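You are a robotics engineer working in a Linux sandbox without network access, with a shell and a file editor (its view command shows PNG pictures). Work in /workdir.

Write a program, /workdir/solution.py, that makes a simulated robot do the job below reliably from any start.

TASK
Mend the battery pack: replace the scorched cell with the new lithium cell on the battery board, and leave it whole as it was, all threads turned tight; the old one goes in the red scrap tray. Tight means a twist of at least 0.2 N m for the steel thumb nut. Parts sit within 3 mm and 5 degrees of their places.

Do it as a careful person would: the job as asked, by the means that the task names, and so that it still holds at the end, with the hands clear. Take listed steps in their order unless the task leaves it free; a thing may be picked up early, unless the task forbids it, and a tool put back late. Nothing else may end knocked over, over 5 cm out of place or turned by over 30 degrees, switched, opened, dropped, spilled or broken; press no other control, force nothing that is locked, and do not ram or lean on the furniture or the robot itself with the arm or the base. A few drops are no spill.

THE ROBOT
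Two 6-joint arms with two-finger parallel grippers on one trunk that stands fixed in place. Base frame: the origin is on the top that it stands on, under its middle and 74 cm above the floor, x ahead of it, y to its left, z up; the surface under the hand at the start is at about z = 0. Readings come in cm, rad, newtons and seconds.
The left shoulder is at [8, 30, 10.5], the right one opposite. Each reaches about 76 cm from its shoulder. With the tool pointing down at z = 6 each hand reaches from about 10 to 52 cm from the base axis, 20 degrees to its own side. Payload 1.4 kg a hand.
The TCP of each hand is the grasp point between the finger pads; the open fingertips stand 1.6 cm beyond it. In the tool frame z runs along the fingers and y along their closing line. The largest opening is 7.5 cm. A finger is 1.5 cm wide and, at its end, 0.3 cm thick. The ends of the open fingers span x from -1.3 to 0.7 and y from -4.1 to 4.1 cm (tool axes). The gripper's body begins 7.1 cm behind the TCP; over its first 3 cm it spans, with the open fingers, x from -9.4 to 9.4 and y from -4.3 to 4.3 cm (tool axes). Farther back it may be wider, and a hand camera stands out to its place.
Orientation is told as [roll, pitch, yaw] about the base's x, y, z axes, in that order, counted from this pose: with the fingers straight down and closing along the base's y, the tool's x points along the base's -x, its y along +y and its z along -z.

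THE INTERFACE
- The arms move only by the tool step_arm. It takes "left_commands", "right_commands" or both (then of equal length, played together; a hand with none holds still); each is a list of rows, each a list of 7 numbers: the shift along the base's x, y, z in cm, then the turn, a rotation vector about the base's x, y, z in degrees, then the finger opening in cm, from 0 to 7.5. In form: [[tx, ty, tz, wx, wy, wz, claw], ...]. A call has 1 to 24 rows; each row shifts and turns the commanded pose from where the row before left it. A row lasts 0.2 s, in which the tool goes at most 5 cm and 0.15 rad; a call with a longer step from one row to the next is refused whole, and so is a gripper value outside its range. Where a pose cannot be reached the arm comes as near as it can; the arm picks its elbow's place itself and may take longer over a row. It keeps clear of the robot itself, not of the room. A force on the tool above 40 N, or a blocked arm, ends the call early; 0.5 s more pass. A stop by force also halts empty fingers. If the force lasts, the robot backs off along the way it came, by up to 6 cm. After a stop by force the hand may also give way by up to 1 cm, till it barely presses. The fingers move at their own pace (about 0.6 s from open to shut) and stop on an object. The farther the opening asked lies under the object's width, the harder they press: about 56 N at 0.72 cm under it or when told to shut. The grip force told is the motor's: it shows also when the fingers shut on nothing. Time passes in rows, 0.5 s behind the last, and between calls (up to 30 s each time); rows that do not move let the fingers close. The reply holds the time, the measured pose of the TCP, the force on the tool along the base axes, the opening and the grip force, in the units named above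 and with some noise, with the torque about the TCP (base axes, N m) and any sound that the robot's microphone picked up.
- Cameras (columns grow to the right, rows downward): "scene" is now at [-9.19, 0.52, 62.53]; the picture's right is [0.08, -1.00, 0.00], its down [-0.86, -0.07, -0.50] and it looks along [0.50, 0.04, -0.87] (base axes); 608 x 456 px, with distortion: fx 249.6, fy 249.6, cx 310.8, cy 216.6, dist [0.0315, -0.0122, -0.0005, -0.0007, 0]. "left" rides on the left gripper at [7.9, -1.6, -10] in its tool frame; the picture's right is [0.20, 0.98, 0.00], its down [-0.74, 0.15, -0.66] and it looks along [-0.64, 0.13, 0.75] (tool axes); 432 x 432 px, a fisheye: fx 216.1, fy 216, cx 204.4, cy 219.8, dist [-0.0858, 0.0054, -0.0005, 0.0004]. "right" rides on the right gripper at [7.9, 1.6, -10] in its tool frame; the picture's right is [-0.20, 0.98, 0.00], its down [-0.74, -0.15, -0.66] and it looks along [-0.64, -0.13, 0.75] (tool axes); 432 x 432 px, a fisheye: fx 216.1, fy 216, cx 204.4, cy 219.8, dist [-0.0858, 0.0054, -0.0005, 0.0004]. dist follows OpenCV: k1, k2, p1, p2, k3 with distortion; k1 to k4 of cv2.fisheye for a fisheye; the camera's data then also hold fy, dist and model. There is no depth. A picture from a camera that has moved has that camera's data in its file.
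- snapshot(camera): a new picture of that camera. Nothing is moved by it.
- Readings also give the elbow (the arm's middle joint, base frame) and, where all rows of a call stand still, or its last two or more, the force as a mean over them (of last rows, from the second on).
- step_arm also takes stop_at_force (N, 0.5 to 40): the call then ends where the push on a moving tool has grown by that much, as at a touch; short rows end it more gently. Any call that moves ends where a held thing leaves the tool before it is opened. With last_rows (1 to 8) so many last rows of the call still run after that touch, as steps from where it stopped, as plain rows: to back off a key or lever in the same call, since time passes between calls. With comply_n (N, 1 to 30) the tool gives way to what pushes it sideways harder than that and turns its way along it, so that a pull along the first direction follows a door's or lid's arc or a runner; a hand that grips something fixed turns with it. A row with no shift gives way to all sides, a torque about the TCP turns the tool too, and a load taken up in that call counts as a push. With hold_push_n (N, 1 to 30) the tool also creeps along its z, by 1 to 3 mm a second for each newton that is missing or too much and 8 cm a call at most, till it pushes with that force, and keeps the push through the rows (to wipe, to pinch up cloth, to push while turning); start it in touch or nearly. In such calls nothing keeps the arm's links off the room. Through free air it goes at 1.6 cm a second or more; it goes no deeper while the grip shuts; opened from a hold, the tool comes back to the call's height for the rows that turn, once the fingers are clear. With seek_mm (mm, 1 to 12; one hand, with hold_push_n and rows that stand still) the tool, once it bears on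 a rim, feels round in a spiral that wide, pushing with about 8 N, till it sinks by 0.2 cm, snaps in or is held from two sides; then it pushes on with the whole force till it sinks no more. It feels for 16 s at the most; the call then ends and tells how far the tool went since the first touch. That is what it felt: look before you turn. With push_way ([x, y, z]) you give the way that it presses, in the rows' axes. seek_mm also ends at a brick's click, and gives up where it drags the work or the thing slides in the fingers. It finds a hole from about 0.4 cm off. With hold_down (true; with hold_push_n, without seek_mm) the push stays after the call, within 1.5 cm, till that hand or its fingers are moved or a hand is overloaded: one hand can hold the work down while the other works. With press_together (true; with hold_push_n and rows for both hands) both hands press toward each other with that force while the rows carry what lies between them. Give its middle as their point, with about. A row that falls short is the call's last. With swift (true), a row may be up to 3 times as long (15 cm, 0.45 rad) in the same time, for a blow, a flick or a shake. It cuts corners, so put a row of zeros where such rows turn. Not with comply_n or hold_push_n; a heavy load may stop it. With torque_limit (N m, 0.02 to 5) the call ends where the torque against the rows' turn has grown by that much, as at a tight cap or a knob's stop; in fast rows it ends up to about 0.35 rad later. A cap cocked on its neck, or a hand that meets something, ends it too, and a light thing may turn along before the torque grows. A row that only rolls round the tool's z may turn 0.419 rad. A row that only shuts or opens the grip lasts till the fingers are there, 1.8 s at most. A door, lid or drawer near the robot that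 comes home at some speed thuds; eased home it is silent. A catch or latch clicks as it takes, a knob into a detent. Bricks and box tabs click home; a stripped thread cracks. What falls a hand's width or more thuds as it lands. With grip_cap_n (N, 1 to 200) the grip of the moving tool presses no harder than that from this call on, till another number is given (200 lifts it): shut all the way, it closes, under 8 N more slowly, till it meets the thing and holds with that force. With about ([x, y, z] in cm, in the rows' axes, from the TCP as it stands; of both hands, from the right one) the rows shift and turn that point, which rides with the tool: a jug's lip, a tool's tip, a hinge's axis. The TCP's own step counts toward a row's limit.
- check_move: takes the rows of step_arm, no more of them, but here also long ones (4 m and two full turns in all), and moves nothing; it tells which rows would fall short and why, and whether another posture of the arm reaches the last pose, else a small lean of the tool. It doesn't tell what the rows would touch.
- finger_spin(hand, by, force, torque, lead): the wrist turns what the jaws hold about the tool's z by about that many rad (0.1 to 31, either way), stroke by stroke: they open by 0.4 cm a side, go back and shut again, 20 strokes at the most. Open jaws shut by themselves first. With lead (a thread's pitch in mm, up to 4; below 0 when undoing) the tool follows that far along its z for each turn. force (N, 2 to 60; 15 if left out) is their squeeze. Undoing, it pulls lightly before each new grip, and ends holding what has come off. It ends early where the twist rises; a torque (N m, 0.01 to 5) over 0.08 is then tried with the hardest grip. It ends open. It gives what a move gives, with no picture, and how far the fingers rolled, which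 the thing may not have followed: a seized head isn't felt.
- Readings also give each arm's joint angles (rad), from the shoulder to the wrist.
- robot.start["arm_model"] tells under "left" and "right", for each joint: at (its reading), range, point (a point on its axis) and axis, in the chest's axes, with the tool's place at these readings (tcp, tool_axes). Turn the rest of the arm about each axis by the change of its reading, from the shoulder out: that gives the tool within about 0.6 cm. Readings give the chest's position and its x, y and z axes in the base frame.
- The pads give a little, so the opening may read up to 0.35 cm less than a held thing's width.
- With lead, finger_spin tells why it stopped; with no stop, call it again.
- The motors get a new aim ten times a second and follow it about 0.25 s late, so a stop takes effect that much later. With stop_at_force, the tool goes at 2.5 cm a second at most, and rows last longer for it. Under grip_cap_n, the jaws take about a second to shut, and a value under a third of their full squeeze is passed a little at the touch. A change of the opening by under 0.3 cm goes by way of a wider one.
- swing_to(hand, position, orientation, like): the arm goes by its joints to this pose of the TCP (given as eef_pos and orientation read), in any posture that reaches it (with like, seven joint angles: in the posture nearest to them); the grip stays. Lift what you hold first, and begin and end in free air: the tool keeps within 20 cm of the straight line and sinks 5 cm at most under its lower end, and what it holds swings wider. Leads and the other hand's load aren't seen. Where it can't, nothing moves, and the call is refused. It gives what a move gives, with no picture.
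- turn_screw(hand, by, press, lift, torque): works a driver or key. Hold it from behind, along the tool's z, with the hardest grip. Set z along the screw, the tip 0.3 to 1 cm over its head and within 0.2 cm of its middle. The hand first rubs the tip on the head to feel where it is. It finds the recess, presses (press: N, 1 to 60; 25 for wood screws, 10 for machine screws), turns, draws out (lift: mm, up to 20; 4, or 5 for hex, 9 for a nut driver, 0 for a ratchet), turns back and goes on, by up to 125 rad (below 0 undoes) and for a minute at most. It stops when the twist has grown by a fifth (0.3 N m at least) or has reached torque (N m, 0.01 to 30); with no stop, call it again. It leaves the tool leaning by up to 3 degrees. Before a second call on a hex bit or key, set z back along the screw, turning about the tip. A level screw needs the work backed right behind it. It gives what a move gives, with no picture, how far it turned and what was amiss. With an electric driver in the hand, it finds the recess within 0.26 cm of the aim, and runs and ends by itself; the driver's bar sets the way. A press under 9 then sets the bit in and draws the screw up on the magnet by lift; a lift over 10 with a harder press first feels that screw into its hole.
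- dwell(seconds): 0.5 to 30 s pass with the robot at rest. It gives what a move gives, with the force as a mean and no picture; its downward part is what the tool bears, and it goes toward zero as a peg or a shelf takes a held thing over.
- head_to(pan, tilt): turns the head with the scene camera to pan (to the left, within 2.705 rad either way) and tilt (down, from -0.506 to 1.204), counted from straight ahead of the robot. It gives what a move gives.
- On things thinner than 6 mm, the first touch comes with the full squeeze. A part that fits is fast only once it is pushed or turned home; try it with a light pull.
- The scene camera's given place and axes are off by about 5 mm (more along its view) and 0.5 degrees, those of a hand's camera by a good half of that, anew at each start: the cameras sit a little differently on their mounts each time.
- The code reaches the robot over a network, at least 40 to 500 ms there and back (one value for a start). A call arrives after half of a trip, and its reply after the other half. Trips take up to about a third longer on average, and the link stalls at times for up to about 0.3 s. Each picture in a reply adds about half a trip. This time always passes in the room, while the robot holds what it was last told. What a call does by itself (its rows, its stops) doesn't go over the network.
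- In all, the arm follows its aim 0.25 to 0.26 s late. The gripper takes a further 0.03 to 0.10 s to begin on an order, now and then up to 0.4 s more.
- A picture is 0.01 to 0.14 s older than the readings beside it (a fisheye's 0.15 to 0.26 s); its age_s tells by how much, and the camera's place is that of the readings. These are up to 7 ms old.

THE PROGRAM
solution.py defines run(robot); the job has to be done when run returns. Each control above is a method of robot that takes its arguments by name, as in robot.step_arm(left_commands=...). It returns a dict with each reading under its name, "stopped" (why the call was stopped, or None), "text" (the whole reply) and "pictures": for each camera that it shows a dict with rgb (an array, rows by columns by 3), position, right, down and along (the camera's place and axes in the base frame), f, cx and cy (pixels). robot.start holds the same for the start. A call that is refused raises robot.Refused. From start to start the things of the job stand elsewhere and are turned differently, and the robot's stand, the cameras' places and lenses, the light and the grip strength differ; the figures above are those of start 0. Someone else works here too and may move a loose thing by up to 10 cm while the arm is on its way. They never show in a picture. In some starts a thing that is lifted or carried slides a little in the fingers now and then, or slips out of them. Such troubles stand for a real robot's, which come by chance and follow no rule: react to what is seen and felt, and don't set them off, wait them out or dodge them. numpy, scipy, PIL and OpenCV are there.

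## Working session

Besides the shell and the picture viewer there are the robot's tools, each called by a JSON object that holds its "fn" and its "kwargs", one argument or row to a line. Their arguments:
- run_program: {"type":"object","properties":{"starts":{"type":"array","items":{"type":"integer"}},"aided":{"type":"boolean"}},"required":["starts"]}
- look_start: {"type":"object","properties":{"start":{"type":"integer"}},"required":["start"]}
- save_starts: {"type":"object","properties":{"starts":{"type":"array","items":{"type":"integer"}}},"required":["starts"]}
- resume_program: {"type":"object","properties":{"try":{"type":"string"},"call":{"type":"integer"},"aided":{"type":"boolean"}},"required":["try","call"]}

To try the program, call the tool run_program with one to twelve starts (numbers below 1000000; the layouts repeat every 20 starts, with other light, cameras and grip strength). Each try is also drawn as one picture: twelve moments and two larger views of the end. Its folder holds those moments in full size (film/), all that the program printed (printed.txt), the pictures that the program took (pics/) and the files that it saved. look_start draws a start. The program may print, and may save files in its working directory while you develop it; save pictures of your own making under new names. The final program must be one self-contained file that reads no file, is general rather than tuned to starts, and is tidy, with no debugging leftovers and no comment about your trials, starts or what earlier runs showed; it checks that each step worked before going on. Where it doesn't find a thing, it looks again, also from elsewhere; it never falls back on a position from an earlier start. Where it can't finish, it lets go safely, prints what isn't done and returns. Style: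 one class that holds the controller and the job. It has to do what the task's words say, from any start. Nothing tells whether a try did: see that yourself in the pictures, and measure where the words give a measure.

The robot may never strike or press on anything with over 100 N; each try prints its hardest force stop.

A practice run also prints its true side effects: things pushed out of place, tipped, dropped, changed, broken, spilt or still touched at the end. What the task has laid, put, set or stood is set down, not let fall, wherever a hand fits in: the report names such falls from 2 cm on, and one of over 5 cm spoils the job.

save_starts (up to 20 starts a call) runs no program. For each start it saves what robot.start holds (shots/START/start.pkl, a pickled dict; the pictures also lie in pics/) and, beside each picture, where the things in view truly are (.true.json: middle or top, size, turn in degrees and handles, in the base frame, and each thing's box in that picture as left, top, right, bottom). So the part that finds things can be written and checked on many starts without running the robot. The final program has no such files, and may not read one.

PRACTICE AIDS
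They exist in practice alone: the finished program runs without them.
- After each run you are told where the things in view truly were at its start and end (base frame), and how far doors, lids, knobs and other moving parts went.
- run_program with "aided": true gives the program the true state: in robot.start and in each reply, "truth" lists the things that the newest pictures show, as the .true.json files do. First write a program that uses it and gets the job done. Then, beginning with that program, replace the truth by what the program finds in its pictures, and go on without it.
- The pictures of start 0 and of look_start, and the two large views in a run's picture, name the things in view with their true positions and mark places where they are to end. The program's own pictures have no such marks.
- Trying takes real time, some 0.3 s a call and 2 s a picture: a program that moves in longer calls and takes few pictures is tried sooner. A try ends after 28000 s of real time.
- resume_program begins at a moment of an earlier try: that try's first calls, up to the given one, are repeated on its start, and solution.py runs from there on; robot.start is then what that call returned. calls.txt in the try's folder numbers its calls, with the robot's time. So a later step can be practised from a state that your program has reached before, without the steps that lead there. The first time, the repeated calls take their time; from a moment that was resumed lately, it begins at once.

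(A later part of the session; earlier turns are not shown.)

View /workdir/v/m.png

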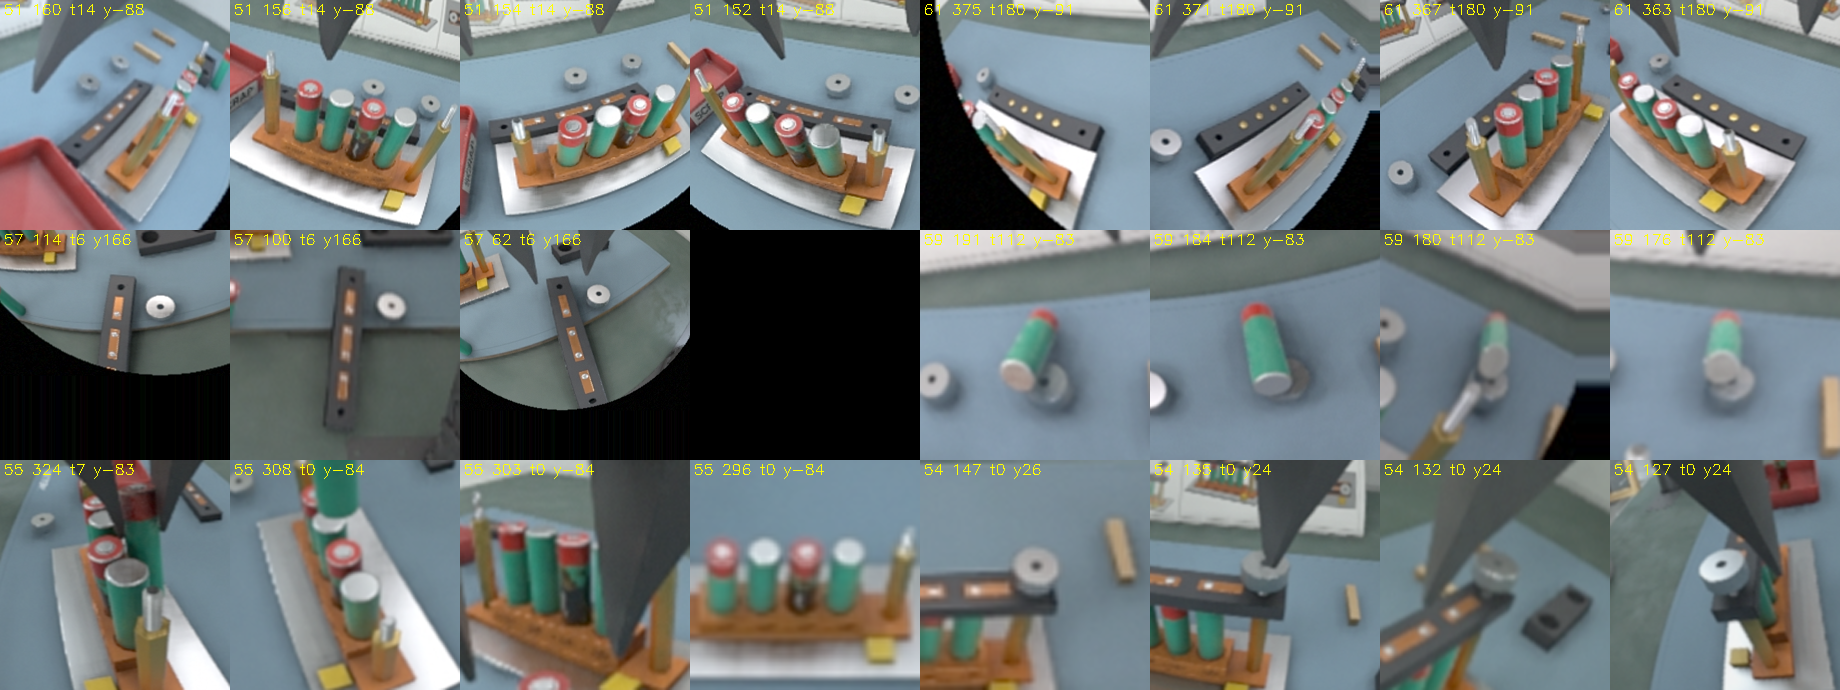

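```bash
cd /workdir; wc -l dev/sol.py; sed -n 1,420p dev/sol.py
```

```text
1669 dev/sol.py
from itertools import islice, product
from types import SimpleNamespace as Record

import cv2
import numpy as np
from numpy.linalg import inv, norm
from scipy.spatial.transform import Rotation
from scipy.special import expit

# Lengths are in cm. The board frame has its origin on the desk under the middle of the pack,
# x away from the robot and y along the row of cells. A pose is a 4 x 4 matrix.
MAT_TOP = 1.0
MAT = ((-12, -36, 0), (18, 36, MAT_TOP))
PLATE = ((-4.2, -9.5, 1), (4.2, 9.5, 1.55))
BASE = ((-1.56, -8, 1.6), (1.56, 8, 2.15))
SOCKETS = ((-1.5, -5.1, 2.2), (1.5, 5.1, 3.4))
PLUG = ((-3.35, -6.77, 1.55), (-1.85, -5.23, 2.4))
STAND = ((-2.63, -26.62, 1), (.63, -17.38, 2.6))
RESTS = (((6.5, -16, 1), (11.5, -15, 2)), ((6.5, -25, 1), (11.5, -24, 2)))
LEAFLET = ((23, -26, 0), (44, 26, 26))
POST_Y, POST_TOP, STUD_TOP = 6.8, 8.7, 10.5
SLOT_Y, SLOT_FLOOR, SLOT_RIM = (3.6, 1.2, -1.2, -3.6), 2.2, 3.4
POSTS = [((-.5, y - .5, 2.4), (.5, y + .5, POST_TOP)) for y in (POST_Y, -POST_Y)]
STUDS = [((-.3, y - .3, POST_TOP), (.3, y + .3, STUD_TOP)) for y in (POST_Y, -POST_Y)]
BAR_TOP, THREAD_TURNS, THREAD_PITCH = 9.7, 6, .1
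STRIPS = [((-.41, a, .5), (.41, b, .56)) for a, b in ((-5.65, -2.98), (-1.81, 1.81), (2.98, 5.65))]    # on the bar
NUB, BAND = .15, 1.85    # a cell's plus button, and where its red band begins
DISC, HUB = .9, .85      # the thickness of a nut's knurled disc, and the radius of the hub beneath it
TRAY_FLOOR = 1.4
CLEAR = 12.5    # what moves across the board stays above this height

# Outline of one finger in the tool frame, with y counted from its pad.
FINGER_TIP = 1.65
FINGER_OUTER = ((.58, .385, 1.29), (.66, .755, -1.18), (.71, 1.627, -3.41))
FINGER_INNER = ((-1.2, .1, 1.29), (-2.13, .1, .09), (-3.09, .1, -1.41), (-4.41, .1, -3.41))
TOOL_DOWN = np.diag([-1., 1., -1.])
JOINTS = [0, 1, 3, 4, 5, 6]
TIP = np.array([-.2, 0, FINGER_TIP])
PAD = TIP - [0, 0, .6]
PLAY = np.array([.006, .016, .016, .012, .010, .010])    # joint lag from friction, rad
LEVER = np.array([33., 30., 33., 19., 17., 8.])          # tool travel for a joint's rad
STIFFNESS = np.array([80., 80., 80., 10., 10., 10.])     # N m for a joint's rad
SPIN_LEAN = np.radians(9.3)                              # at this lean the wrist stands over the fingertips
STROKE, NUT_CLAW = 3.4, 4.4
ALL_YAWS = np.arange(-np.pi, np.pi, np.pi / 12)
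ACROSS = np.array([-np.pi / 2, np.pi / 2])               # yaws at which the fingers close across the row of cells
AROUND = [(0, 0), (0, 0), (0, 1), (0, -1), (1, 0), (-1, 0), (0, 2), (0, -2), (1, 1), (-1, -1), (1, -1), (-1, 1)]
TWIST = .38                                              # N m at the wrist for a tight nut, friction included
HOLD_DOWN = 9                                            # N that keep the pack from turning along with a nut

# Colour classes; a negative one stands for all other colours.
ANY, BLUE, ORANGE, YELLOW, DARK, RED, GREEN, WRAP, CHARRED, MOTTLED, STEEL = range(11)

# Kinds of things: half sizes, the colour class inside their edges and the step of a search for them; the leans and
# the depth of the fingers on them, and how far they may turn in the grip. One that is round about z has rims (radius,
# z), a waist where it is gripped when it has toppled, and tilts at which it can be set down. A cell's z points to plus.
NUT = Record(half=np.array([1.3, 1.3, .7]), colour=ANY, step=.35, leans=(SPIN_LEAN,), depth=1.15, skew=.07,
             round=True, rims=((1.3, .7), (1.3, .7 - DISC), (HUB, -.7)), waist=.25, tilts=(0, 1.85, np.pi))
CELL = Record(half=np.array([.9, .9, 3.25]), colour=WRAP, step=.5, leans=(.4, .25, .1), depth=2., skew=.25,
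              round=True, rims=((.9, 3.25), (.9, -3.25)), waist=1.6, tilts=(0, np.pi / 2))
BAR = Record(half=np.array([1.3, 8.2, .5]), colour=ANY, step=.5, leans=(.25, .1), depth=.75, skew=.25, round=False)
TRAY = Record(half=np.array([4.5, 6., 1.4]), colour=RED, step=1., round=False)
TRAY_PARTS = (((-4.5, -6, -1.4), (4.5, 6, -1)), ((-4.5, -6, -1), (-4, 6, 1.4)), ((4, -6, -1), (4.5, 6, 1.4)),
              ((-4, -6, -1), (4, -5.5, 1.4)), ((-4, 5.5, -1), (4, 6, 1.4)))
SPARE_LEANS = (-.1, -.3, .45, .65, -.55)    # for things that lie close to others
RIGHTING_LEANS = (-.6, .72)                 # the gripper's body comes near the floor at these


def pose(R=None, p=(0, 0, 0)):
    T = np.eye(4)
    if R is not None:
        T[:3, :3] = R[:3, :3]
    T[:3, 3] = p
    return T


def shift(x=0., y=0., z=0.):
    return pose(p=(x, y, z))


def turn(v):
    return cv2.Rodrigues(np.array(v, float))[0]


def rotvec(R):
    return Rotation.from_matrix(R[:3, :3]).as_rotvec()


def apply(T, points):
    return np.asarray(points, float) @ T[:3, :3].T + T[:3, 3]


def spread_over(poses, points):
    return np.einsum('nij,kj->nki', poses[:, :3, :3], points) + poses[:, None, :3, 3]


def unit(v):
    return v / (norm(v, axis=-1, keepdims=True) + 1e-12)


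def gap(A, B):
    """The shift and the turn that lead from pose B to pose A."""
    return np.r_[A[:3, 3] - B[:3, 3], rotvec(A[:3, :3] @ B[:3, :3].T)]


def moved(T, step):
    return pose(turn(step[3:]) @ T[:3, :3], T[:3, 3] + step[:3])


def nudge(x, pivot=(0, 0, 0)):
    """A small shift x[:3] and a turn x[3:6] about the pivot."""
    R = turn(x[3:6])
    return pose(R, np.add(x[:3], pivot) - R @ pivot)


def spin(yaw):
    return pose(turn([0, 0, yaw]))


def tilted(angle):
    return pose(turn([0, angle, 0]))


def lattice(*axes):
    return np.stack(np.meshgrid(*axes, indexing='ij'), -1).reshape(-1, len(axes)).astype(float)


def tool_pose(p, yaw=0., lean=0.):
    """Fingers down at p, turned by yaw and leant about their closing line."""
    return pose(turn([0, 0, yaw]) @ turn([0, -lean, 0]) @ TOOL_DOWN, p)


def camera_pose(pic):
    u, _, vt = np.linalg.svd(np.array([pic['right'], pic['down'], pic['along']]).T)
    return pose(u @ vt, pic['position'])


def project(pic, points):
    x, y, z = np.moveaxis(points, -1, 0)
    k = pic['dist']
    if pic['model'] == 'fisheye':
        r = np.hypot(x, y) + 1e-12
        angle = np.minimum(np.arctan2(r, z), 1.8)
        scale = angle * np.polyval([*k[3::-1], 1], angle ** 2) / r
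        u, v = x * scale, y * scale
    else:
        a, b = x / np.maximum(z, 1e-3), y / np.maximum(z, 1e-3)
        r2 = np.minimum(a * a + b * b, 3)
        scale = 1 + r2 * (k[0] + r2 * (k[1] + r2 * k[4]))
        u = a * scale + 2 * k[2] * a * b + k[3] * (r2 + 2 * a * a)
        v = b * scale + 2 * k[3] * a * b + k[2] * (r2 + 2 * b * b)
    return np.stack([pic['f'] * u + pic['cx'], pic['fy'] * v + pic['cy']], -1)


def sample(image, pixels):
    flat = np.clip(pixels, -9, 9999).reshape(-1, 2).astype(np.float32)
    grid = np.pad(flat, ((0, 256 - len(flat) % 256), (0, 0))).reshape(-1, 256, 2)
    values = cv2.remap(image, grid, None, cv2.INTER_LINEAR).reshape(-1, *image.shape[2:])
    return values[:len(flat)].reshape(pixels.shape[:-1] + image.shape[2:])


# An outline is an array with one row for each point: place, tangent, outward way, colour class.
def line(a, b, outward, colour, step):
    a, b = np.asarray(a, float), np.asarray(b, float)
    n = max(1, int(norm(b - a) / step))
    points = a + (np.arange(n)[:, None] + .5) / n * (b - a)
    return np.hstack([points, np.tile([*unit(b - a), *outward, colour], (n, 1))])


def arc(radius, z, colour, n, middle=0., span=2 * np.pi, y=0.):
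    angle = middle + span * ((np.arange(n) + .5) / n - .5)
    c, s, zero = np.cos(angle), np.sin(angle), np.zeros(n)
    return np.stack([radius * c, y + radius * s, zero + z, -s, c, zero, c, s, zero, zero + colour], 1)


def box_outline(box, eye, colour, step):
    """The silhouette of a box from eye or, with no eye, the rim of its top."""
    low, high = np.array(box, float)
    rows = []
    for i, j, k in ((0, 1, 2), (1, 0, 2), (2, 0, 1)):
        for sj, sk in ((-1, -1), (-1, 1), (1, -1), (1, 1)):
            outward = np.zeros(3)
            outward[j], outward[k] = sj, sk
            a = np.where(outward > 0, high, low)
            b = a.copy()
            a[i], b[i] = low[i] + .15, high[i] - .15
            if eye is None:
                wanted, outward[2] = i != 2 and sk > 0, 0
            else:
                wanted = (sj * (eye[j] - a[j]) > 0) != (sk * (eye[k] - a[k]) > 0)
            if wanted and b[i] > a[i]:
                rows.append(line(a, b, outward, colour, step))
    return np.vstack(rows)


def cylinder_outline(radius, half, eye, colour):
    """The silhouette of a cylinder about z from eye."""
    facing = np.arctan2(eye[1], eye[0])
    side = np.arccos(min(1, radius / (norm(eye[:2]) + 1e-9)))
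    rows = []
    for z in (half, -half):
        if eye[2] / z > 1:
            rows.append(arc(radius, z, colour, 16, facing + np.pi, 2 * (np.pi - side) - .2))
        elif side > .2:
            rows.append(arc(radius, z, colour, 14, facing, 2 * side - .3))
            rows[-1][:, 8] = np.sign(z)
    for angle in (facing - side, facing + side) if side > .2 else ():
        way = np.array([np.cos(angle), np.sin(angle), 0])
        rows.append(line(radius * way - [0, 0, half - .1], radius * way + [0, 0, half - .1], way, colour, .25))
    return np.vstack(rows)


def nut_outline(eye):
    """The edges of a nut's disc, hub and hole that show to eye."""
    radius, _, half = NUT.half
    facing, rows = np.arctan2(eye[1], eye[0]), []
    for r, low, high in ((radius, half - DISC, half), (HUB, -half, half - DISC)):
        rows += [arc(r, z, ANY, int(22 * r)) for z in (low, high)]
        if norm(eye[:2]) > .4 * norm(eye):
            for angle in facing + np.array([-1, 1]) * np.arccos(r / norm(eye[:2])):
                way = np.array([np.cos(angle), np.sin(angle), 0])
                rows.append(line(r * way + [0, 0, low], r * way + [0, 0, high], way, ANY, .22))
    if abs(eye[2]) > .3 * norm(eye):
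        rows.append(arc(.3, half * np.sign(eye[2]), ANY, 10))
    rows = np.vstack(rows)
    rays = rows[:, None, :3] + np.geomspace(.05, 1.8, 7)[:, None] * unit(eye - rows[:, :3])[:, None]
    r, z = norm(rays[..., :2], axis=2) + .01, rays[..., 2]
    return rows[~((abs(z) < half - .002) & (r < np.where(z > half - DISC + .002, radius, HUB))).any(1)]


def outline_of(thing, eye):
    """The edges that a thing shows to eye, both in its own frame."""
    kind, colour, facing = thing.kind, thing.colour, np.arctan2(eye[1], eye[0])
    radius, _, half = kind.half
    if kind is CELL:
        rows = [carried(shift(z=-NUB / 2), cylinder_outline(radius, half - NUB / 2, eye + [0, 0, NUB / 2], colour))]
        if thing.seat is None and norm(eye[:2]) > 3:
            rows.append(arc(radius, BAND, ANY, 12, facing, 2.2))
            rows[-1][:, 6:9] = 0, 0, 1
    elif kind is NUT:
        rows = [nut_outline(eye)]
    else:
        rows = [box_outline((-kind.half, kind.half), eye, colour, .3)]
        if kind is TRAY:    # it narrows toward its foot
            rows[0][:, :2] *= 1 - .035 * (half - rows[0][:, 2:3])
        elif eye[2] > 2:
            rows += [box_outline(strip, None, ORANGE, .2) for strip in STRIPS]
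            rows += [arc(.4, half, ANY, 12, y=y) for y in (POST_Y, -POST_Y) if thing.seat is None]
    return np.vstack(rows)


def marks_of(thing, rest):
    """Groups of points on and around a thing, each with the colour class that it should show. A cell faces along x."""
    kind = thing.kind
    x, y, z = kind.half
    if kind is CELL:
        parts = ([((-2, -.5, 1), GREEN)] if thing.colour == WRAP else
                 [((-2.7, 1.3), MOTTLED), ((-1.2, -.5, .2), CHARRED)])
        return [*[(lattice([.8], [-.4, .4], heights), colour) for heights, colour in parts],
                (lattice([.8], [-.4, .4], [2.2, 2.7]), RED), (lattice([0], [-1.6, 1.6], [-2, 0, 1.3]), -parts[0][1])]
    if kind is NUT and lies(kind, rest):    # its faces mirror the mat; the top of its rim shines
        return [(arc(x, z, ANY, 5, np.arctan2(*rest[2, 1::-1]), 1.8)[:, :3], STEEL) for z in (.05, .45)]
    if kind is NUT:
        return [(arc(.9, kind.waist, ANY, 8)[:, :3], STEEL)]
    around = box_outline((-kind.half - [1, 1, 0], kind.half + [1, 1, -z]), None, ANY, 2.5)[:, :3]
    if kind is BAR:
        return [(lattice([-.85, .85], np.linspace(-7.6, 7.6, 7), [z]), DARK), (around, -DARK),
                (lattice([0], [-4.9, -3.7, -1, 1, 3.7, 4.9], [z]), -DARK)]
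    return [(box_outline((.9 * -kind.half, .9 * kind.half), None, ANY, 2.5)[:, :3], RED), (around, -WRAP)]


def carried(T, outline):
    return np.hstack([apply(T, outline[:, :3]), outline[:, 3:6] @ T[:3, :3].T, outline[:, 6:9] @ T[:3, :3].T,
                      outline[:, 9:]])


def hidden(points, eye, box):
    """Which points lie in the box, or behind it as seen from eye."""
    way, ends = eye - points + 1e-9, []
    for margin in (.12, -.04):
        a, b = (np.array(box[0]) - margin - points) / way, (np.array(box[1]) + margin - points) / way
        ends += [np.minimum(a, b).max(-1), np.maximum(a, b).min(-1)]
    near, far, inner_near, inner_far = ends
    return (near < 1) & ((near < far) & (near > 0) | (inner_near < inner_far) & (inner_far > 0))


def hull(width):
    """Points on the gripper in the tool frame."""
    fingers = [lattice(np.linspace(back, .7, 3 - int(back / 1.5)),
                       [-width / 2 - thick, -width / 2, width / 2, width / 2 + thick], [z])
               for z, back, thick in ((FINGER_TIP, -1, .35), (0, -2.2, .6), (-1.5, -3.1, .9), (-3.2, -4.4, 1.7),
                                      (-4.2, -8.5, 2.2), (-5.4, -9.4, 2.7))]
    return np.vstack([*fingers, lattice(np.linspace(-9.4, 1, 8), np.linspace(-4.3, 4.3, 7), [-7.1]),
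                      lattice([3.5, 6, 8, 10], [-3, -1, 1, 3], [-7.6])])


def corners(kind, step=99.):
    return lattice(*[np.linspace(-h, h, 2 + int(2 * h / step)) for h in kind.half])


def height(kind, T):
    """How high the middle of a thing at pose T is over the floor on which it rests."""
    if kind.round:
        return max(np.hypot(*T[2, :2]) * radius - T[2, 2] * z for radius, z in kind.rims)
    return abs(T[2, :3]) @ kind.half


def lies(kind, T):
    """Whether a round thing is on its side."""
    return kind.round and abs(T[2, 2]) < .8


def toppled(kind, T):
    return kind.round and T[2, 2] < .8


def faced(poses, eye):
    """Poses of a round thing, turned about its z till its x points toward eye."""
    poses, axis = poses.copy(), poses[..., :3, 2]
    side = unit(np.cross(axis, eye - poses[..., :3, 3]))
    poses[..., :3, 0], poses[..., :3, 1] = np.cross(side, axis), side
    return poses


def yaw_of(T):
    """The turn of a pose's y axis about the upright."""
    return np.arctan2(-T[0, 1], T[1, 1])


def lean_of(T):
    return np.arctan2(-T[2, 0], -T[2, 2])


def wrapped(angle):
    return (angle + np.pi) % (2 * np.pi) - np.pi


class PackMender:
    """Sees, moves and mends. A step that does not work out raises RuntimeError."""

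    def __init__(self, robot):
        self.robot = robot
        self.board = None
        self.hands = [self.make_hand(name, side) for name, side in (('left', 1), ('right', -1))]
        self.pack = self.pack_place = np.eye(4)
        self.things = []
        self.bar = self.add('contact bar', BAR, shift(z=BAR_TOP - BAR.half[2]))
        self.nuts = [self.add(f'{side} nut', NUT, shift(0, y, BAR_TOP + NUT.half[2]))
                     for side, y in (('right', -POST_Y), ('left', POST_Y))]
        self.cells = [self.add('cell', CELL, shift(0, y, SLOT_FLOOR + CELL.half[2])) for y in SLOT_Y]
        self.new, self.tray = self.add('new cell', CELL), self.add('scrap tray', TRAY)
        self.old = None
        self.take(robot.start)

    def add(self, name, kind, seat=None):
        """A thing has a pose T on the board (None while unknown) and, while it sits on the pack, a seat there."""
        thing = Record(name=name, kind=kind, colour=kind.colour, seat=seat, place=seat, T=seat, turns=0.)
        self.things.append(thing)
        return thing

    # ---------------------------------------------------------------- pictures

    def make_view(self, pic, T):
        """Colour maps of a picture, balanced on the mat. T leads from the board to the camera."""
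        rgb = pic['rgb'].astype(np.float32)
        log = np.log(cv2.GaussianBlur(rgb, (0, 0), .8) + 6)
        free = np.zeros(rgb.shape[:2], np.float32)
        free[3:-3, 3:-3] = 1
        if pic['model'] == 'fisheye':
            rows, columns = np.indices(free.shape)
            free *= np.hypot(columns - pic['cx'], rows - pic['cy']) < .97 * pic['f']
        grid = project(pic, apply(T, [(x, y, MAT_TOP) for x in range(-10, 17, 2) for y in range(-34, 35, 2)]))
        tones = sample(log, grid)[sample(free, grid) > .9]
        if len(tones) < 10:
            tones = log[free > 0]
        tones = tones[tones[:, 1] >= np.percentile(tones[:, 1], 30)]
        blueness = tones[:, 2] - tones[:, 0]
        mat = np.median(tones[blueness >= np.median(blueness)], 0)
        r, g, b = np.moveaxis(log - mat, 2, 0)
        blue = expit((.17 - np.hypot(b - r, 1.5 * (b - g))) / .03) * expit((g + .75) / .1)
        red = expit((r - g - .48) / .06) * expit((b - g + .16 + .3 * (r - g)) / .04)
        green = expit((g - r - .2) / .06) * expit((g - b - .13) / .03)
        maps = {BLUE: blue, RED: red, GREEN: green,
                WRAP: np.maximum(red, green), CHARRED: expit((-g - .8) / .1), DARK: expit((-g - .4) / .1),
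                MOTTLED: expit((g - b - .27) / .03) * expit((1.05 - r + g) / .08),
                ORANGE: expit((r - b - .85) / .08) * expit((r - g - .48) / .05),
                YELLOW: expit((g - b - .55) / .08) * expit((.45 - r + g) / .05),
                STEEL: expit((.15 - np.hypot(r - g - .2, b - g + .11)) / .025) * expit((g + .85) / .07)}
        maps.update({-colour: 1 - member for colour, member in maps.items()})
        balanced = cv2.GaussianBlur(rgb, (0, 0), .6) * (100 / np.exp(mat))
        return Record(pic=pic, T=T, rgb=balanced, maps=maps, free=free, lens=free)

    def find_edges(self, view, outline, reach, free):
        """For each point of an outline (camera frame) the nearest fitting edge, within reach pixels."""
        points = outline[:, :3]
        at = project(view.pic, points)
        along = unit(project(view.pic, points + .02 * outline[:, 3:6]) - at)
        outward = project(view.pic, points + .02 * outline[:, 6:9]) - at
        across = along[:, ::-1] * [1, -1]
        across *= np.sign((outward * across).sum(1))[:, None]
        steps = np.arange(-reach - 2, reach + 2.1, .5)
        scan = at[:, None] + steps[:, None] * across[:, None]
        colour = sum(sample(view.rgb, scan + d * along[:, None]) for d in (-1, 0, 1)) / 3
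        slope = norm(colour[:, 5:-3] - colour[:, 3:-5], axis=2)
        fitting = np.ones_like(slope)
        for kind in set(outline[:, 9].astype(int)) - {ANY}:
            member = sample(view.maps[kind], scan[outline[:, 9] == kind])
            fitting[outline[:, 9] == kind] = member[:, :-8] - member[:, 8:]
        peak = np.zeros(slope.shape, bool)
        peak[:, 1:-1] = (slope[:, 1:-1] >= slope[:, :-2]) & (slope[:, 1:-1] > slope[:, 2:])
        score = fitting * np.sqrt(slope) / (1 + (steps[4:-4] / reach) ** 2 / 2)
        score *= peak & (fitting > .3) & (slope > 3)
        i, j = np.arange(len(points)), np.clip(score.argmax(1), 1, score.shape[1] - 2)
        a, b, c = slope[i, j - 1], slope[i, j], slope[i, j + 1]
        offset = steps[4:-4][j] + np.clip(.25 * (a - c) / (a - 2 * b + c - 1e-6), -.25, .25)
        seen = sample(free, at) > .9
        return at + offset[:, None] * across, across, seen & (score.max(1) > 0), seen

    def align(self, view, place, outlines, spread, reaches, free=None):
        """Fits unknowns x, each within about its spread, so that outlines lie on the picture's edges.
```

```bash
cd /workdir; sed -n 420,800p dev/sol.py
```

```text
        """Fits unknowns x, each within about its spread, so that outlines lie on the picture's edges.

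        place(x) gives a pose (body to camera) for each body, outlines one function of the eye for each."""
        spread = np.array(spread, float)
        loose, x = np.flatnonzero(spread), np.zeros(len(spread))

        def miss(x):
            points = np.vstack([apply(T, part[:, :3]) for T, part in zip(place(x), parts)])
            return ((project(view.pic, points[found]) - hit[found]) * across[found]).sum(1)

        for reach in reaches:
            parts = [outline(inv(T)[:3, 3]) for T, outline in zip(place(x), outlines)]
            rows = np.vstack([carried(T, part) for T, part in zip(place(x), parts)])
            hit, across, found, seen = self.find_edges(view, rows, reach, view.free if free is None else free)
            for scale in (reach / 2, reach / 3, reach / 5, reach / 5):
                e = miss(x)
                J = np.stack([(miss(x + 1e-4 * np.eye(len(x))[k]) - e) / 1e-4 for k in loose], 1)
                weight = 1 / (1 + (e / scale) ** 2) / (2 * scale) ** 2
                H = J.T @ (J * weight[:, None]) + np.diag(spread[loose] ** -2)
                x[loose] -= np.linalg.solve(H, J.T @ (weight * e) + x[loose] / spread[loose] ** 2)
        e, doubt, good = miss(x), np.zeros(len(x)), found.copy()
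        doubt[loose], good[found] = np.sqrt(np.diag(inv(H))), abs(e) < .8
        cuts = np.cumsum([len(part) for part in parts])[:-1]
        return Record(T=place(x)[0], poses=place(x), x=x, doubt=doubt, good=good.sum(),
                      share=good.sum() / max(1, seen.sum()),
                      each=[(g.sum(), s.sum()) for g, s in zip(np.split(good, cuts), np.split(seen, cuts))])

    def solids(self, *but):
        """The pose and the box of everything known on the mat."""
        solids = [(np.eye(4), box) for box in (STAND, *RESTS, LEAFLET)]
        solids += [(self.pack, box) for box in (PLATE, SOCKETS, PLUG, *POSTS, *STUDS)]
        for thing in self.things:
            if thing.T is not None and all(thing is not other for other in but):
                boxes = TRAY_PARTS if thing.kind is TRAY else [(-thing.kind.half, thing.kind.half)]
                solids += [(thing.T, box) for box in boxes]
        return solids

    def in_sight(self, points, eye, *but):
        """Which points no known thing hides from eye."""
        keep = np.ones(points.shape[:-1], bool)
        for frame, box in self.solids(*but):
            keep &= ~hidden(apply(inv(frame), points), apply(inv(frame), eye), box)
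        return keep

    def unhidden(self, T, rows, eye, *but):
        return rows[self.in_sight(apply(T, rows[:, :3]), apply(T, eye), *but)]

    def thing_outline(self, thing, T, eye):
        return self.unhidden(T, outline_of(thing, eye), eye, thing)

    def board_outline(self, eye):
        rows = [box_outline(MAT, None, BLUE, 1.)] + [box_outline(box, eye, -BLUE, .5) for box in (STAND, *RESTS)]
        return self.unhidden(np.eye(4), np.vstack(rows), eye)

    def pack_outline(self, eye):
        base = box_outline(BASE, eye, ORANGE, .35)
        base = base[(abs(base[:, 1]) > 5.3) | (base[:, 2] < BASE[0][2] + .01)]
        rows = np.vstack([box_outline(PLATE, None, -BLUE, .4), base, box_outline(PLUG, eye, YELLOW, .3)])
        seated = [carried(thing.seat, self.thing_outline(thing, thing.T, apply(inv(thing.seat), eye)))
                  for thing in self.things if thing.seat is not None]
        return np.vstack([self.unhidden(self.pack, rows, eye), *seated])

    def locate(self, view, guess, spread, reaches, pivot):
        """Fits the camera's pose over the board and the pack's place on it."""
        def place(x):
            T = guess @ nudge(x, pivot)
            return T, T @ self.pack @ nudge(x[6:])
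        return self.align(view, place, (self.board_outline, self.pack_outline),
                          [*spread, .25, .25, 0, 0, 0, .025], reaches)

    def finger_outline(self, width):
        rows = []
        for side in (-1, 1):
            for corners, outward, step in ((FINGER_OUTER, side, .2), (FINGER_INNER, -side, .25)):
                corners = (np.array(corners) + [0, width / 2, 0]) * [1, side, 1]
                rows += [line(a, b, (0, outward, 0), ANY, step) for a, b in zip(corners, corners[1:])]
            a, b = np.array([(.58, width / 2 + y, FINGER_TIP) for y in (.14, .22)]) * [1, side, 1]
            rows.append(line(a, b, (0, 0, 1), ANY, .02))
        return np.vstack(rows)

    def mask_gripper(self, view, hand):
        """Takes the hand's own fingers and body out of the picture's free area."""
        mask = np.zeros(view.free.shape, np.uint8)
        finger = np.array([(.6, 0, FINGER_TIP), (.6, .33, FINGER_TIP), (-1, 0, FINGER_TIP), (-1, .33, FINGER_TIP),
                           *FINGER_OUTER, *FINGER_INNER, (.8, 0, -6.5), (.8, 2.7, -5), (.8, 2.7, -7), (-6, 0, -7)])
        parts = [(part + [0, hand.width / 2, 0]) * [1, side, 1]
                 for part in (finger[[0, 1, 2, 3, 4, 5, 7, 8, 9]], finger[[5, 6, 8, 9, 10, 11, 12, 13, 14]])
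                 for side in (-1, 1)]
        parts += [np.array([(x, y + dy, z) for x in (-5, 1) for dy in (0, 2.5) for z in (-5.3, -14)])
                  for y in (-5, -2.5, 0, 2.5)]
        for part in parts:
            pixels = project(view.pic, apply(hand.mount, part))
            cv2.fillConvexPoly(mask, cv2.convexHull(np.round(pixels).astype(np.int32)), 1)
        view.free = view.lens * (1 - cv2.dilate(mask, np.ones((7, 7), np.uint8)))

    def blue_score(self, view, poses, rim):
        """How well the mat's blue ends at a rim, for each of these poses of it before the camera."""
        points = np.vstack([rim[:, :3] - .9 * rim[:, 6:9], rim[:, :3] + .9 * rim[:, 6:9]])
        blue = cv2.GaussianBlur(view.maps[BLUE], (0, 0), 1.5)
        pixels = project(view.pic, spread_over(poses, points))
        inner, outer = np.split(sample(blue, pixels), 2, axis=1)
        seen = np.minimum(*np.split(sample(view.free, pixels), 2, axis=1))
        return ((inner - outer) * seen * np.sign(rim[:, 9])).sum(1)

    def board_score(self, view, poses):
        plate = carried(self.pack, box_outline(PLATE, None, -BLUE, .8))
        rim = np.vstack([box_outline(MAT, None, BLUE, 1.5), plate, box_outline(STAND, None, -BLUE, .8)])
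        return self.blue_score(view, poses, rim)

    def board_in(self, pic):
        """The board's pose in the base frame from a picture of the scene camera, or None."""
        eye = inv(camera_pose(pic))
        view = self.make_view(pic, eye @ shift(30, 0))
        best = np.array([32., 0., 0.])
        for span, step in (((16, 24, .3), (1.5, 1.5, .1)), ((1.5, 1.5, .08), (.5, .5, .02))):
            grid = np.stack(np.meshgrid(*[np.arange(-a, a + 1e-6, b) for a, b in zip(span, step)]), -1)
            grid = best + grid.reshape(-1, 3)
            poses = np.array([eye @ pose(turn([0, 0, yaw]), (x, y, 0)) for x, y, yaw in grid])
            pick = self.board_score(view, poses).argmax()
            best = grid[pick]
        view = self.make_view(pic, poses[pick])
        fit = self.locate(view, view.T, [2, 2, 1, .015, .015, .1], (5, 3, 2, 1.5), (0, 0, 0))
        if fit.good < 90 or fit.share < .35:
            return None
        found = inv(eye) @ fit.T
        return pose(turn([0, 0, rotvec(found)[2]]), [*found[:2, 3], 0])

    def look(self, hand, touching=False):
        """Takes a picture with the hand's camera and learns from it where the hand truly is."""
        pic = self.robot.snapshot(camera=hand.name)['pictures'][hand.name]
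        view = self.make_view(pic, hand.mount @ inv(self.where(hand)))
        self.mask_gripper(view, hand)
        self.carry(hand)
        tcp = self.where(hand)[:3, 3]
        fit = None
        if hand.sights:
            fit = self.locate(view, view.T, [.5] * 3 + [.03] * 3, (7, 4, 2, 1.5), tcp)
        if fit is None or fit.share < .6:
            steps = np.radians(np.arange(-8, 8.1, 1.6))
            poses = np.array([view.T @ nudge([0, 0, 0, *angles], tcp) for angles in lattice(steps, steps, steps)])
            best = poses[self.board_score(view, poses).argmax()]
            wide = self.locate(view, best, [1.] * 3 + [.05] * 3, (12, 8, 5, 3, 2, 1.5), tcp)
            if fit is None or wide.good > fit.good:
                fit = wide
        view.located = fit.good >= 50 and fit.share >= .5 and fit.doubt[:3].max() < .35
        view.shows_pack = view.located and fit.each[1][0] > max(50, .45 * fit.each[1][1])
        if view.located:
            view.T = fit.T
            if view.shows_pack:
                self.pack = inv(fit.T) @ fit.poses[1]
            if not touching:
                self.learn(hand, inv(fit.T) @ hand.mount)
            self.carry(hand)
        view.tool = inv(view.T) @ hand.mount
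        return view

    def carry(self, hand):
        """Moves the poses of things along with the hand and the pack."""
        if hand.load is not None:
            hand.load.T = self.where(hand) @ hand.grip
        for thing in self.things:
            if thing.seat is not None:
                thing.T = self.pack @ thing.seat

    def calibrate(self, hand):
        """Finds how the camera sits on the hand from the open fingers in its picture."""
        view = self.look(hand)
        fit = self.align(view, lambda x: [hand.mount @ nudge(x, inv(hand.mount)[:3, 3])],
                         [lambda eye: self.finger_outline(hand.width)], [.4] * 3 + [.005] * 3,
                         (12, 7, 4, 2, 1.5), view.lens)
        if not view.located or fit.share < .7:
            return False
        hand.mount, hand.sights = fit.T, []
        self.learn(hand, inv(view.T) @ hand.mount)
        return True

    # ---------------------------------------------------------------- the arms

    def make_hand(self, name, side):
        start = self.robot.start
        model = start['arm_model'][name]
        chest = pose(np.array(start['chest axes']).T, start['chest position'])
        hand = Record(name=name, side=side, zero=np.array(model['at'])[JOINTS], limits=np.array(model['range'])[JOINTS],
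                      points=apply(chest, model['point'])[JOINTS],
                      axes=unit(np.array(model['axis'])[JOINTS] @ chest[:3, :3].T),
                      tool=chest @ pose(turn(rotvec(np.array(model['tool_axes']).T)), model['tcp']),
                      errors=np.zeros(9), sights=[], sag=np.zeros(6), play=PLAY.copy(), load=None, grip=None,
                      first_grip=None, claw=7.5, away=False)
        hand.q = hand.aim = hand.zero.copy()
        hand.command = self.read_pose(start, name)
        hand.mount = inv(camera_pose(start['pictures'][name])) @ hand.command
        return hand

    def read_pose(self, reply, name):
        R = Rotation.from_euler('xyz', reply[name + '_orientation']).as_matrix()
        return pose(R @ TOOL_DOWN, reply[name + '_eef_pos'])

    def chain(self, hand, q):
        """The tool's pose in the base frame at these joint angles, and its Jacobian."""
        T, axes, points = np.eye(4), [], []
        for axis, point, angle in zip(hand.axes, hand.points, q - hand.zero):
            axes.append(T[:3, :3] @ axis)
            points.append(apply(T, point))
            R = turn(axis * angle)
            T = T @ pose(R, point - R @ point)
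        T = T @ hand.tool
        return T, np.hstack([np.cross(axes, T[:3, 3] - points), axes]).T

    def model(self, hand, q, exact=True):
        """The tool's true pose in the board frame at these joint readings, and its Jacobian."""
        T, J = self.chain(hand, q + hand.errors[:6])
        to_board = inv(self.board)
        T = shift(*hand.errors[6:]) @ to_board @ T
        if exact and hand.sights:
            age = np.arange(len(hand.sights))[::-1]
            far = (((hand.sight_q - q) * [1, 1, 1, 1, 1, .4]) ** 2).sum(1)
            weight = 1 / (far + .004 * (1 + np.minimum(age, 8))) ** 2
            T = moved(T, weight @ hand.rests / (weight.sum() + 1 / .2 ** 2))
        return T, np.kron(np.eye(2), to_board[:3, :3]) @ J

    def where(self, hand):
        return self.model(hand, hand.q)[0]

    def learn(self, hand, true):
        """Fits the joints' offsets and the arm's place to all sights; the rest belongs to the last one."""
        hand.sights.append((hand.q.copy(), true))
        weight = 1 / np.array([.15] * 3 + [.008] * 3)
        prior = 1 / np.array([.035] * 6 + [1., 1., .3])
        for _ in range(2):
            A, b = [np.diag(prior)], [-prior * hand.errors]
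            for q, seen in hand.sights:
                T, J = self.model(hand, q, exact=False)
                A.append(np.hstack([J, np.eye(6)[:, :3]]) * weight[:, None])
                b.append(gap(seen, T) * weight)
            hand.errors = hand.errors + np.linalg.lstsq(np.vstack(A), np.concatenate(b), rcond=None)[0]
        hand.sight_q = np.array([q for q, _ in hand.sights])
        hand.rests = np.array([gap(seen, self.model(hand, q, exact=False)[0]) for q, seen in hand.sights])
        self.carry(hand)

    def offset(self, hand, p):
        """The level way from the arm's upright axis to p."""
        return (p - apply(inv(self.board), hand.points[0]))[..., :2]

    def bearing(self, hand, p):
        return np.arctan2(*self.offset(hand, p)[::-1])

    def reaches(self, hand, goal):
        q = self.solve(hand, goal)
        off = gap(goal, self.model(hand, q)[0])
        return norm(off[:3]) < .1 and norm(off[3:]) < .02 and abs(hand.limits.T - q).min() > .06

    def passes(self, hand, goal):
        """Whether the arm gets down to the goal, and a little nearer to its base, without meeting the robot."""
        inward = shift(*-unit(self.offset(hand, goal[:3, 3])), -.3)
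        path = [self.solve(hand, T) for T in (self.raised(hand, goal), goal, inward @ goal)]
        poses = [hand.command] + [self.chain(hand, q)[0] for q in [(hand.q + path[0]) / 2, *path]]
        steps = [gap(b, a) for a, b in zip(poses, poses[1:])]
        rows = [[*step[:3].tolist(), *np.degrees(step[3:]).tolist(), hand.claw] for step in steps]
        return "robot's body" not in self.robot.check_move(**{hand.name + '_commands': rows})['text']

    def solve(self, hand, goal, q=None, wrist=False):
        """Joint readings that bring the tool to the goal's place, and as near to its turn as they can."""
        low, high = hand.limits[:, 0] + .03, hand.limits[:, 1] - .03
        if q is None:
            bearing, q = self.bearing(hand, goal[:3, 3]), hand.zero.copy()
            q[0] = (bearing + yaw_of(self.board)) * np.sign(hand.axes[0, 2])
            q[5] = wrapped(yaw_of(goal) - bearing) * np.sign(hand.axes[5, 2])
        q = np.clip(q, low, high)
        weight = np.array([1., 1., not wrist, 2., 2., 2.])
        for _ in range(40):
            T, J = self.model(hand, q)
            A, e = J * weight[:, None], gap(goal, T) * weight
            loose = np.array([True, not wrist, not wrist, True, True, True])
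            for _ in range(3):
                step = np.zeros(6)
                step[loose] = np.linalg.solve(A[:, loose].T @ A[:, loose] + .02 * np.eye(loose.sum()),
                                              A[:, loose].T @ e)
                stuck = ((q >= high) & (step > 0)) | ((q <= low) & (step < 0))
                if not stuck.any():
                    break
                loose &= ~stuck
            q = np.clip(q + step * min(1, .4 / (abs(step).max() + 1e-9)), low, high)
            if abs(step).max() < 1e-4:
                break
        return q

    def take(self, reply):
        """Keeps the readings of a reply."""
        for hand in self.hands:
            if hand.name + '_eef_pos' in reply:
                hand.q = self.joints_for(hand, self.read_pose(reply, hand.name),
                                         np.array(reply[hand.name + '_joint angles'])[JOINTS])
                hand.width = reply[hand.name + '_gripper_width']
                hand.squeeze = reply[hand.name + '_grip_force']
                hand.force = np.array(reply[hand.name + '_contact_force'])
                hand.moment = np.array(reply[hand.name + '_moment'])
        return reply

    def joints_for(self, hand, T, q):
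        """The joint readings near q at which the tool's pose reads T."""
        for _ in range(3):
            now, J = self.chain(hand, q)
            q = q + np.linalg.lstsq(J, gap(T, now), rcond=1e-4)[0]
        return q

    def play(self, hand, aims, claw=None, **options):
        """Sends the motors through these joint aims, one row each. Returns whether nothing stopped them."""
        if claw is not None:
            hand.claw = claw
        low, high = hand.limits[:, 0] + .005, hand.limits[:, 1] - .005
        poses = [hand.command] + [self.chain(hand, np.clip(q, low, high))[0] for q in aims]
        rows = []
        for a, b in zip(poses, poses[1:]):
            step = gap(b, a)
            n = int(max(norm(step[:3]) / 4.5, norm(step[3:]) / .148)) + 1
            rows += [[*(step[:3] / n).tolist(), *np.degrees(step[3:] / n).tolist(), hand.claw]] * n
        hand.command, hand.aim, done = poses[-1], aims[-1], True
        for first in range(0, len(rows), 24):
            reply = self.take(self.robot.step_arm(**{hand.name + '_commands': rows[first:first + 24]}, **options))
            if reply['stopped'] or 'out of reach' in reply['text']:
                self.take(self.robot.dwell(seconds=.6))
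                hand.aim, hand.sag, done = hand.q.copy(), np.zeros(6), False
                hand.aim[5] -= self.chain(hand, hand.q)[1][3:, 5] @ hand.moment / STIFFNESS[5]
                hand.command = self.chain(hand, hand.aim)[0]
                break
        thing = hand.load
        if thing is not None and hand.width < 2 * thing.kind.half[0] - .5:
            hand.load, thing.T = None, None
            raise RuntimeError(f'the {thing.name} slipped out of the fingers')
        return done

    def rest(self, hand, claw=None, rows=1, **options):
        """Lets the joints stay where they are, free of strain, while the fingers move."""
        self.play(hand, [hand.q + hand.sag] * rows, claw, **options)

    def preload(self, hand, q, push):
        """How far the aims must lie off the joints for the tool to bear down with push newtons."""
        lead = -push * self.chain(hand, q)[1][2] / 100 / STIFFNESS
        return lead + np.sign(lead) * hand.play * [0, 1, 1, 0, 0, 0]

    def follow(self, hand, path, claw=None, still=2, push=None, **options):
        """Follows a path of joint angles, each aim ahead by the lag that friction will cause.

        In free air (no push) it learns that lag; else it bears down with push newtons."""
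        aims, before, way = [], hand.q, np.zeros(6)
        for q in path:
            now = np.sign(q - before) * (abs(q - before) * LEVER > .04)
            way, before = np.where(now == 0, way, now), np.where(now == 0, before, q)
            aims.append(q + hand.sag + way * hand.play + self.preload(hand, q, push or 0))
        done = self.play(hand, aims + aims[-1:] * still, claw, **options)
        if done and still and push is None and norm(hand.force) < 7:
            miss = np.clip(path[-1] - hand.q, -.016, .016)
            hand.sag = np.clip(hand.sag + .45 * miss, -.08, .08)
            hand.play = np.clip(hand.play + .12 * way * miss, .5 * PLAY, 1.8 * PLAY)
        return done

    def path(self, hand, goal, pace, start):
        """Joint angles along the straight line to the goal, pace cm apart."""
        end = self.solve(hand, goal)
        a, b = self.model(hand, start)[0], self.model(hand, end)[0]
        step = gap(b, a)
        n = int(max(norm(step[:3]) / pace, norm(step[3:]) / .12, abs(end - start).max() / .15)) + 1
        path = []
        for s in np.arange(1, n) / n:
            q = start + s * (end - start)
            path.append(self.solve(hand, pose(self.model(hand, q)[0], a[:3, 3] + s * step[:3]), q))
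        return path + [end]

    def move(self, hand, *goals, pace=3., claw=None, still=2, push=None):
        """Moves along straight lines through the goals."""
        path = []
        for goal in goals:
            path += self.path(hand, goal, pace, path[-1] if path else hand.q)
        off = gap(goals[-1], self.model(hand, path[-1])[0])
        if norm(off[:3]) > 1. or norm(off[3:]) > .6:
            raise RuntimeError(f'a pose is out of reach for the {hand.name} arm')
        if not self.follow(hand, path, claw, still, push):
            raise RuntimeError(f'the {hand.name} arm was stopped on its way')

    def press(self, hand, force):
        """Bears down or, below zero, pulls upward. Tells how far the hand rose."""
```

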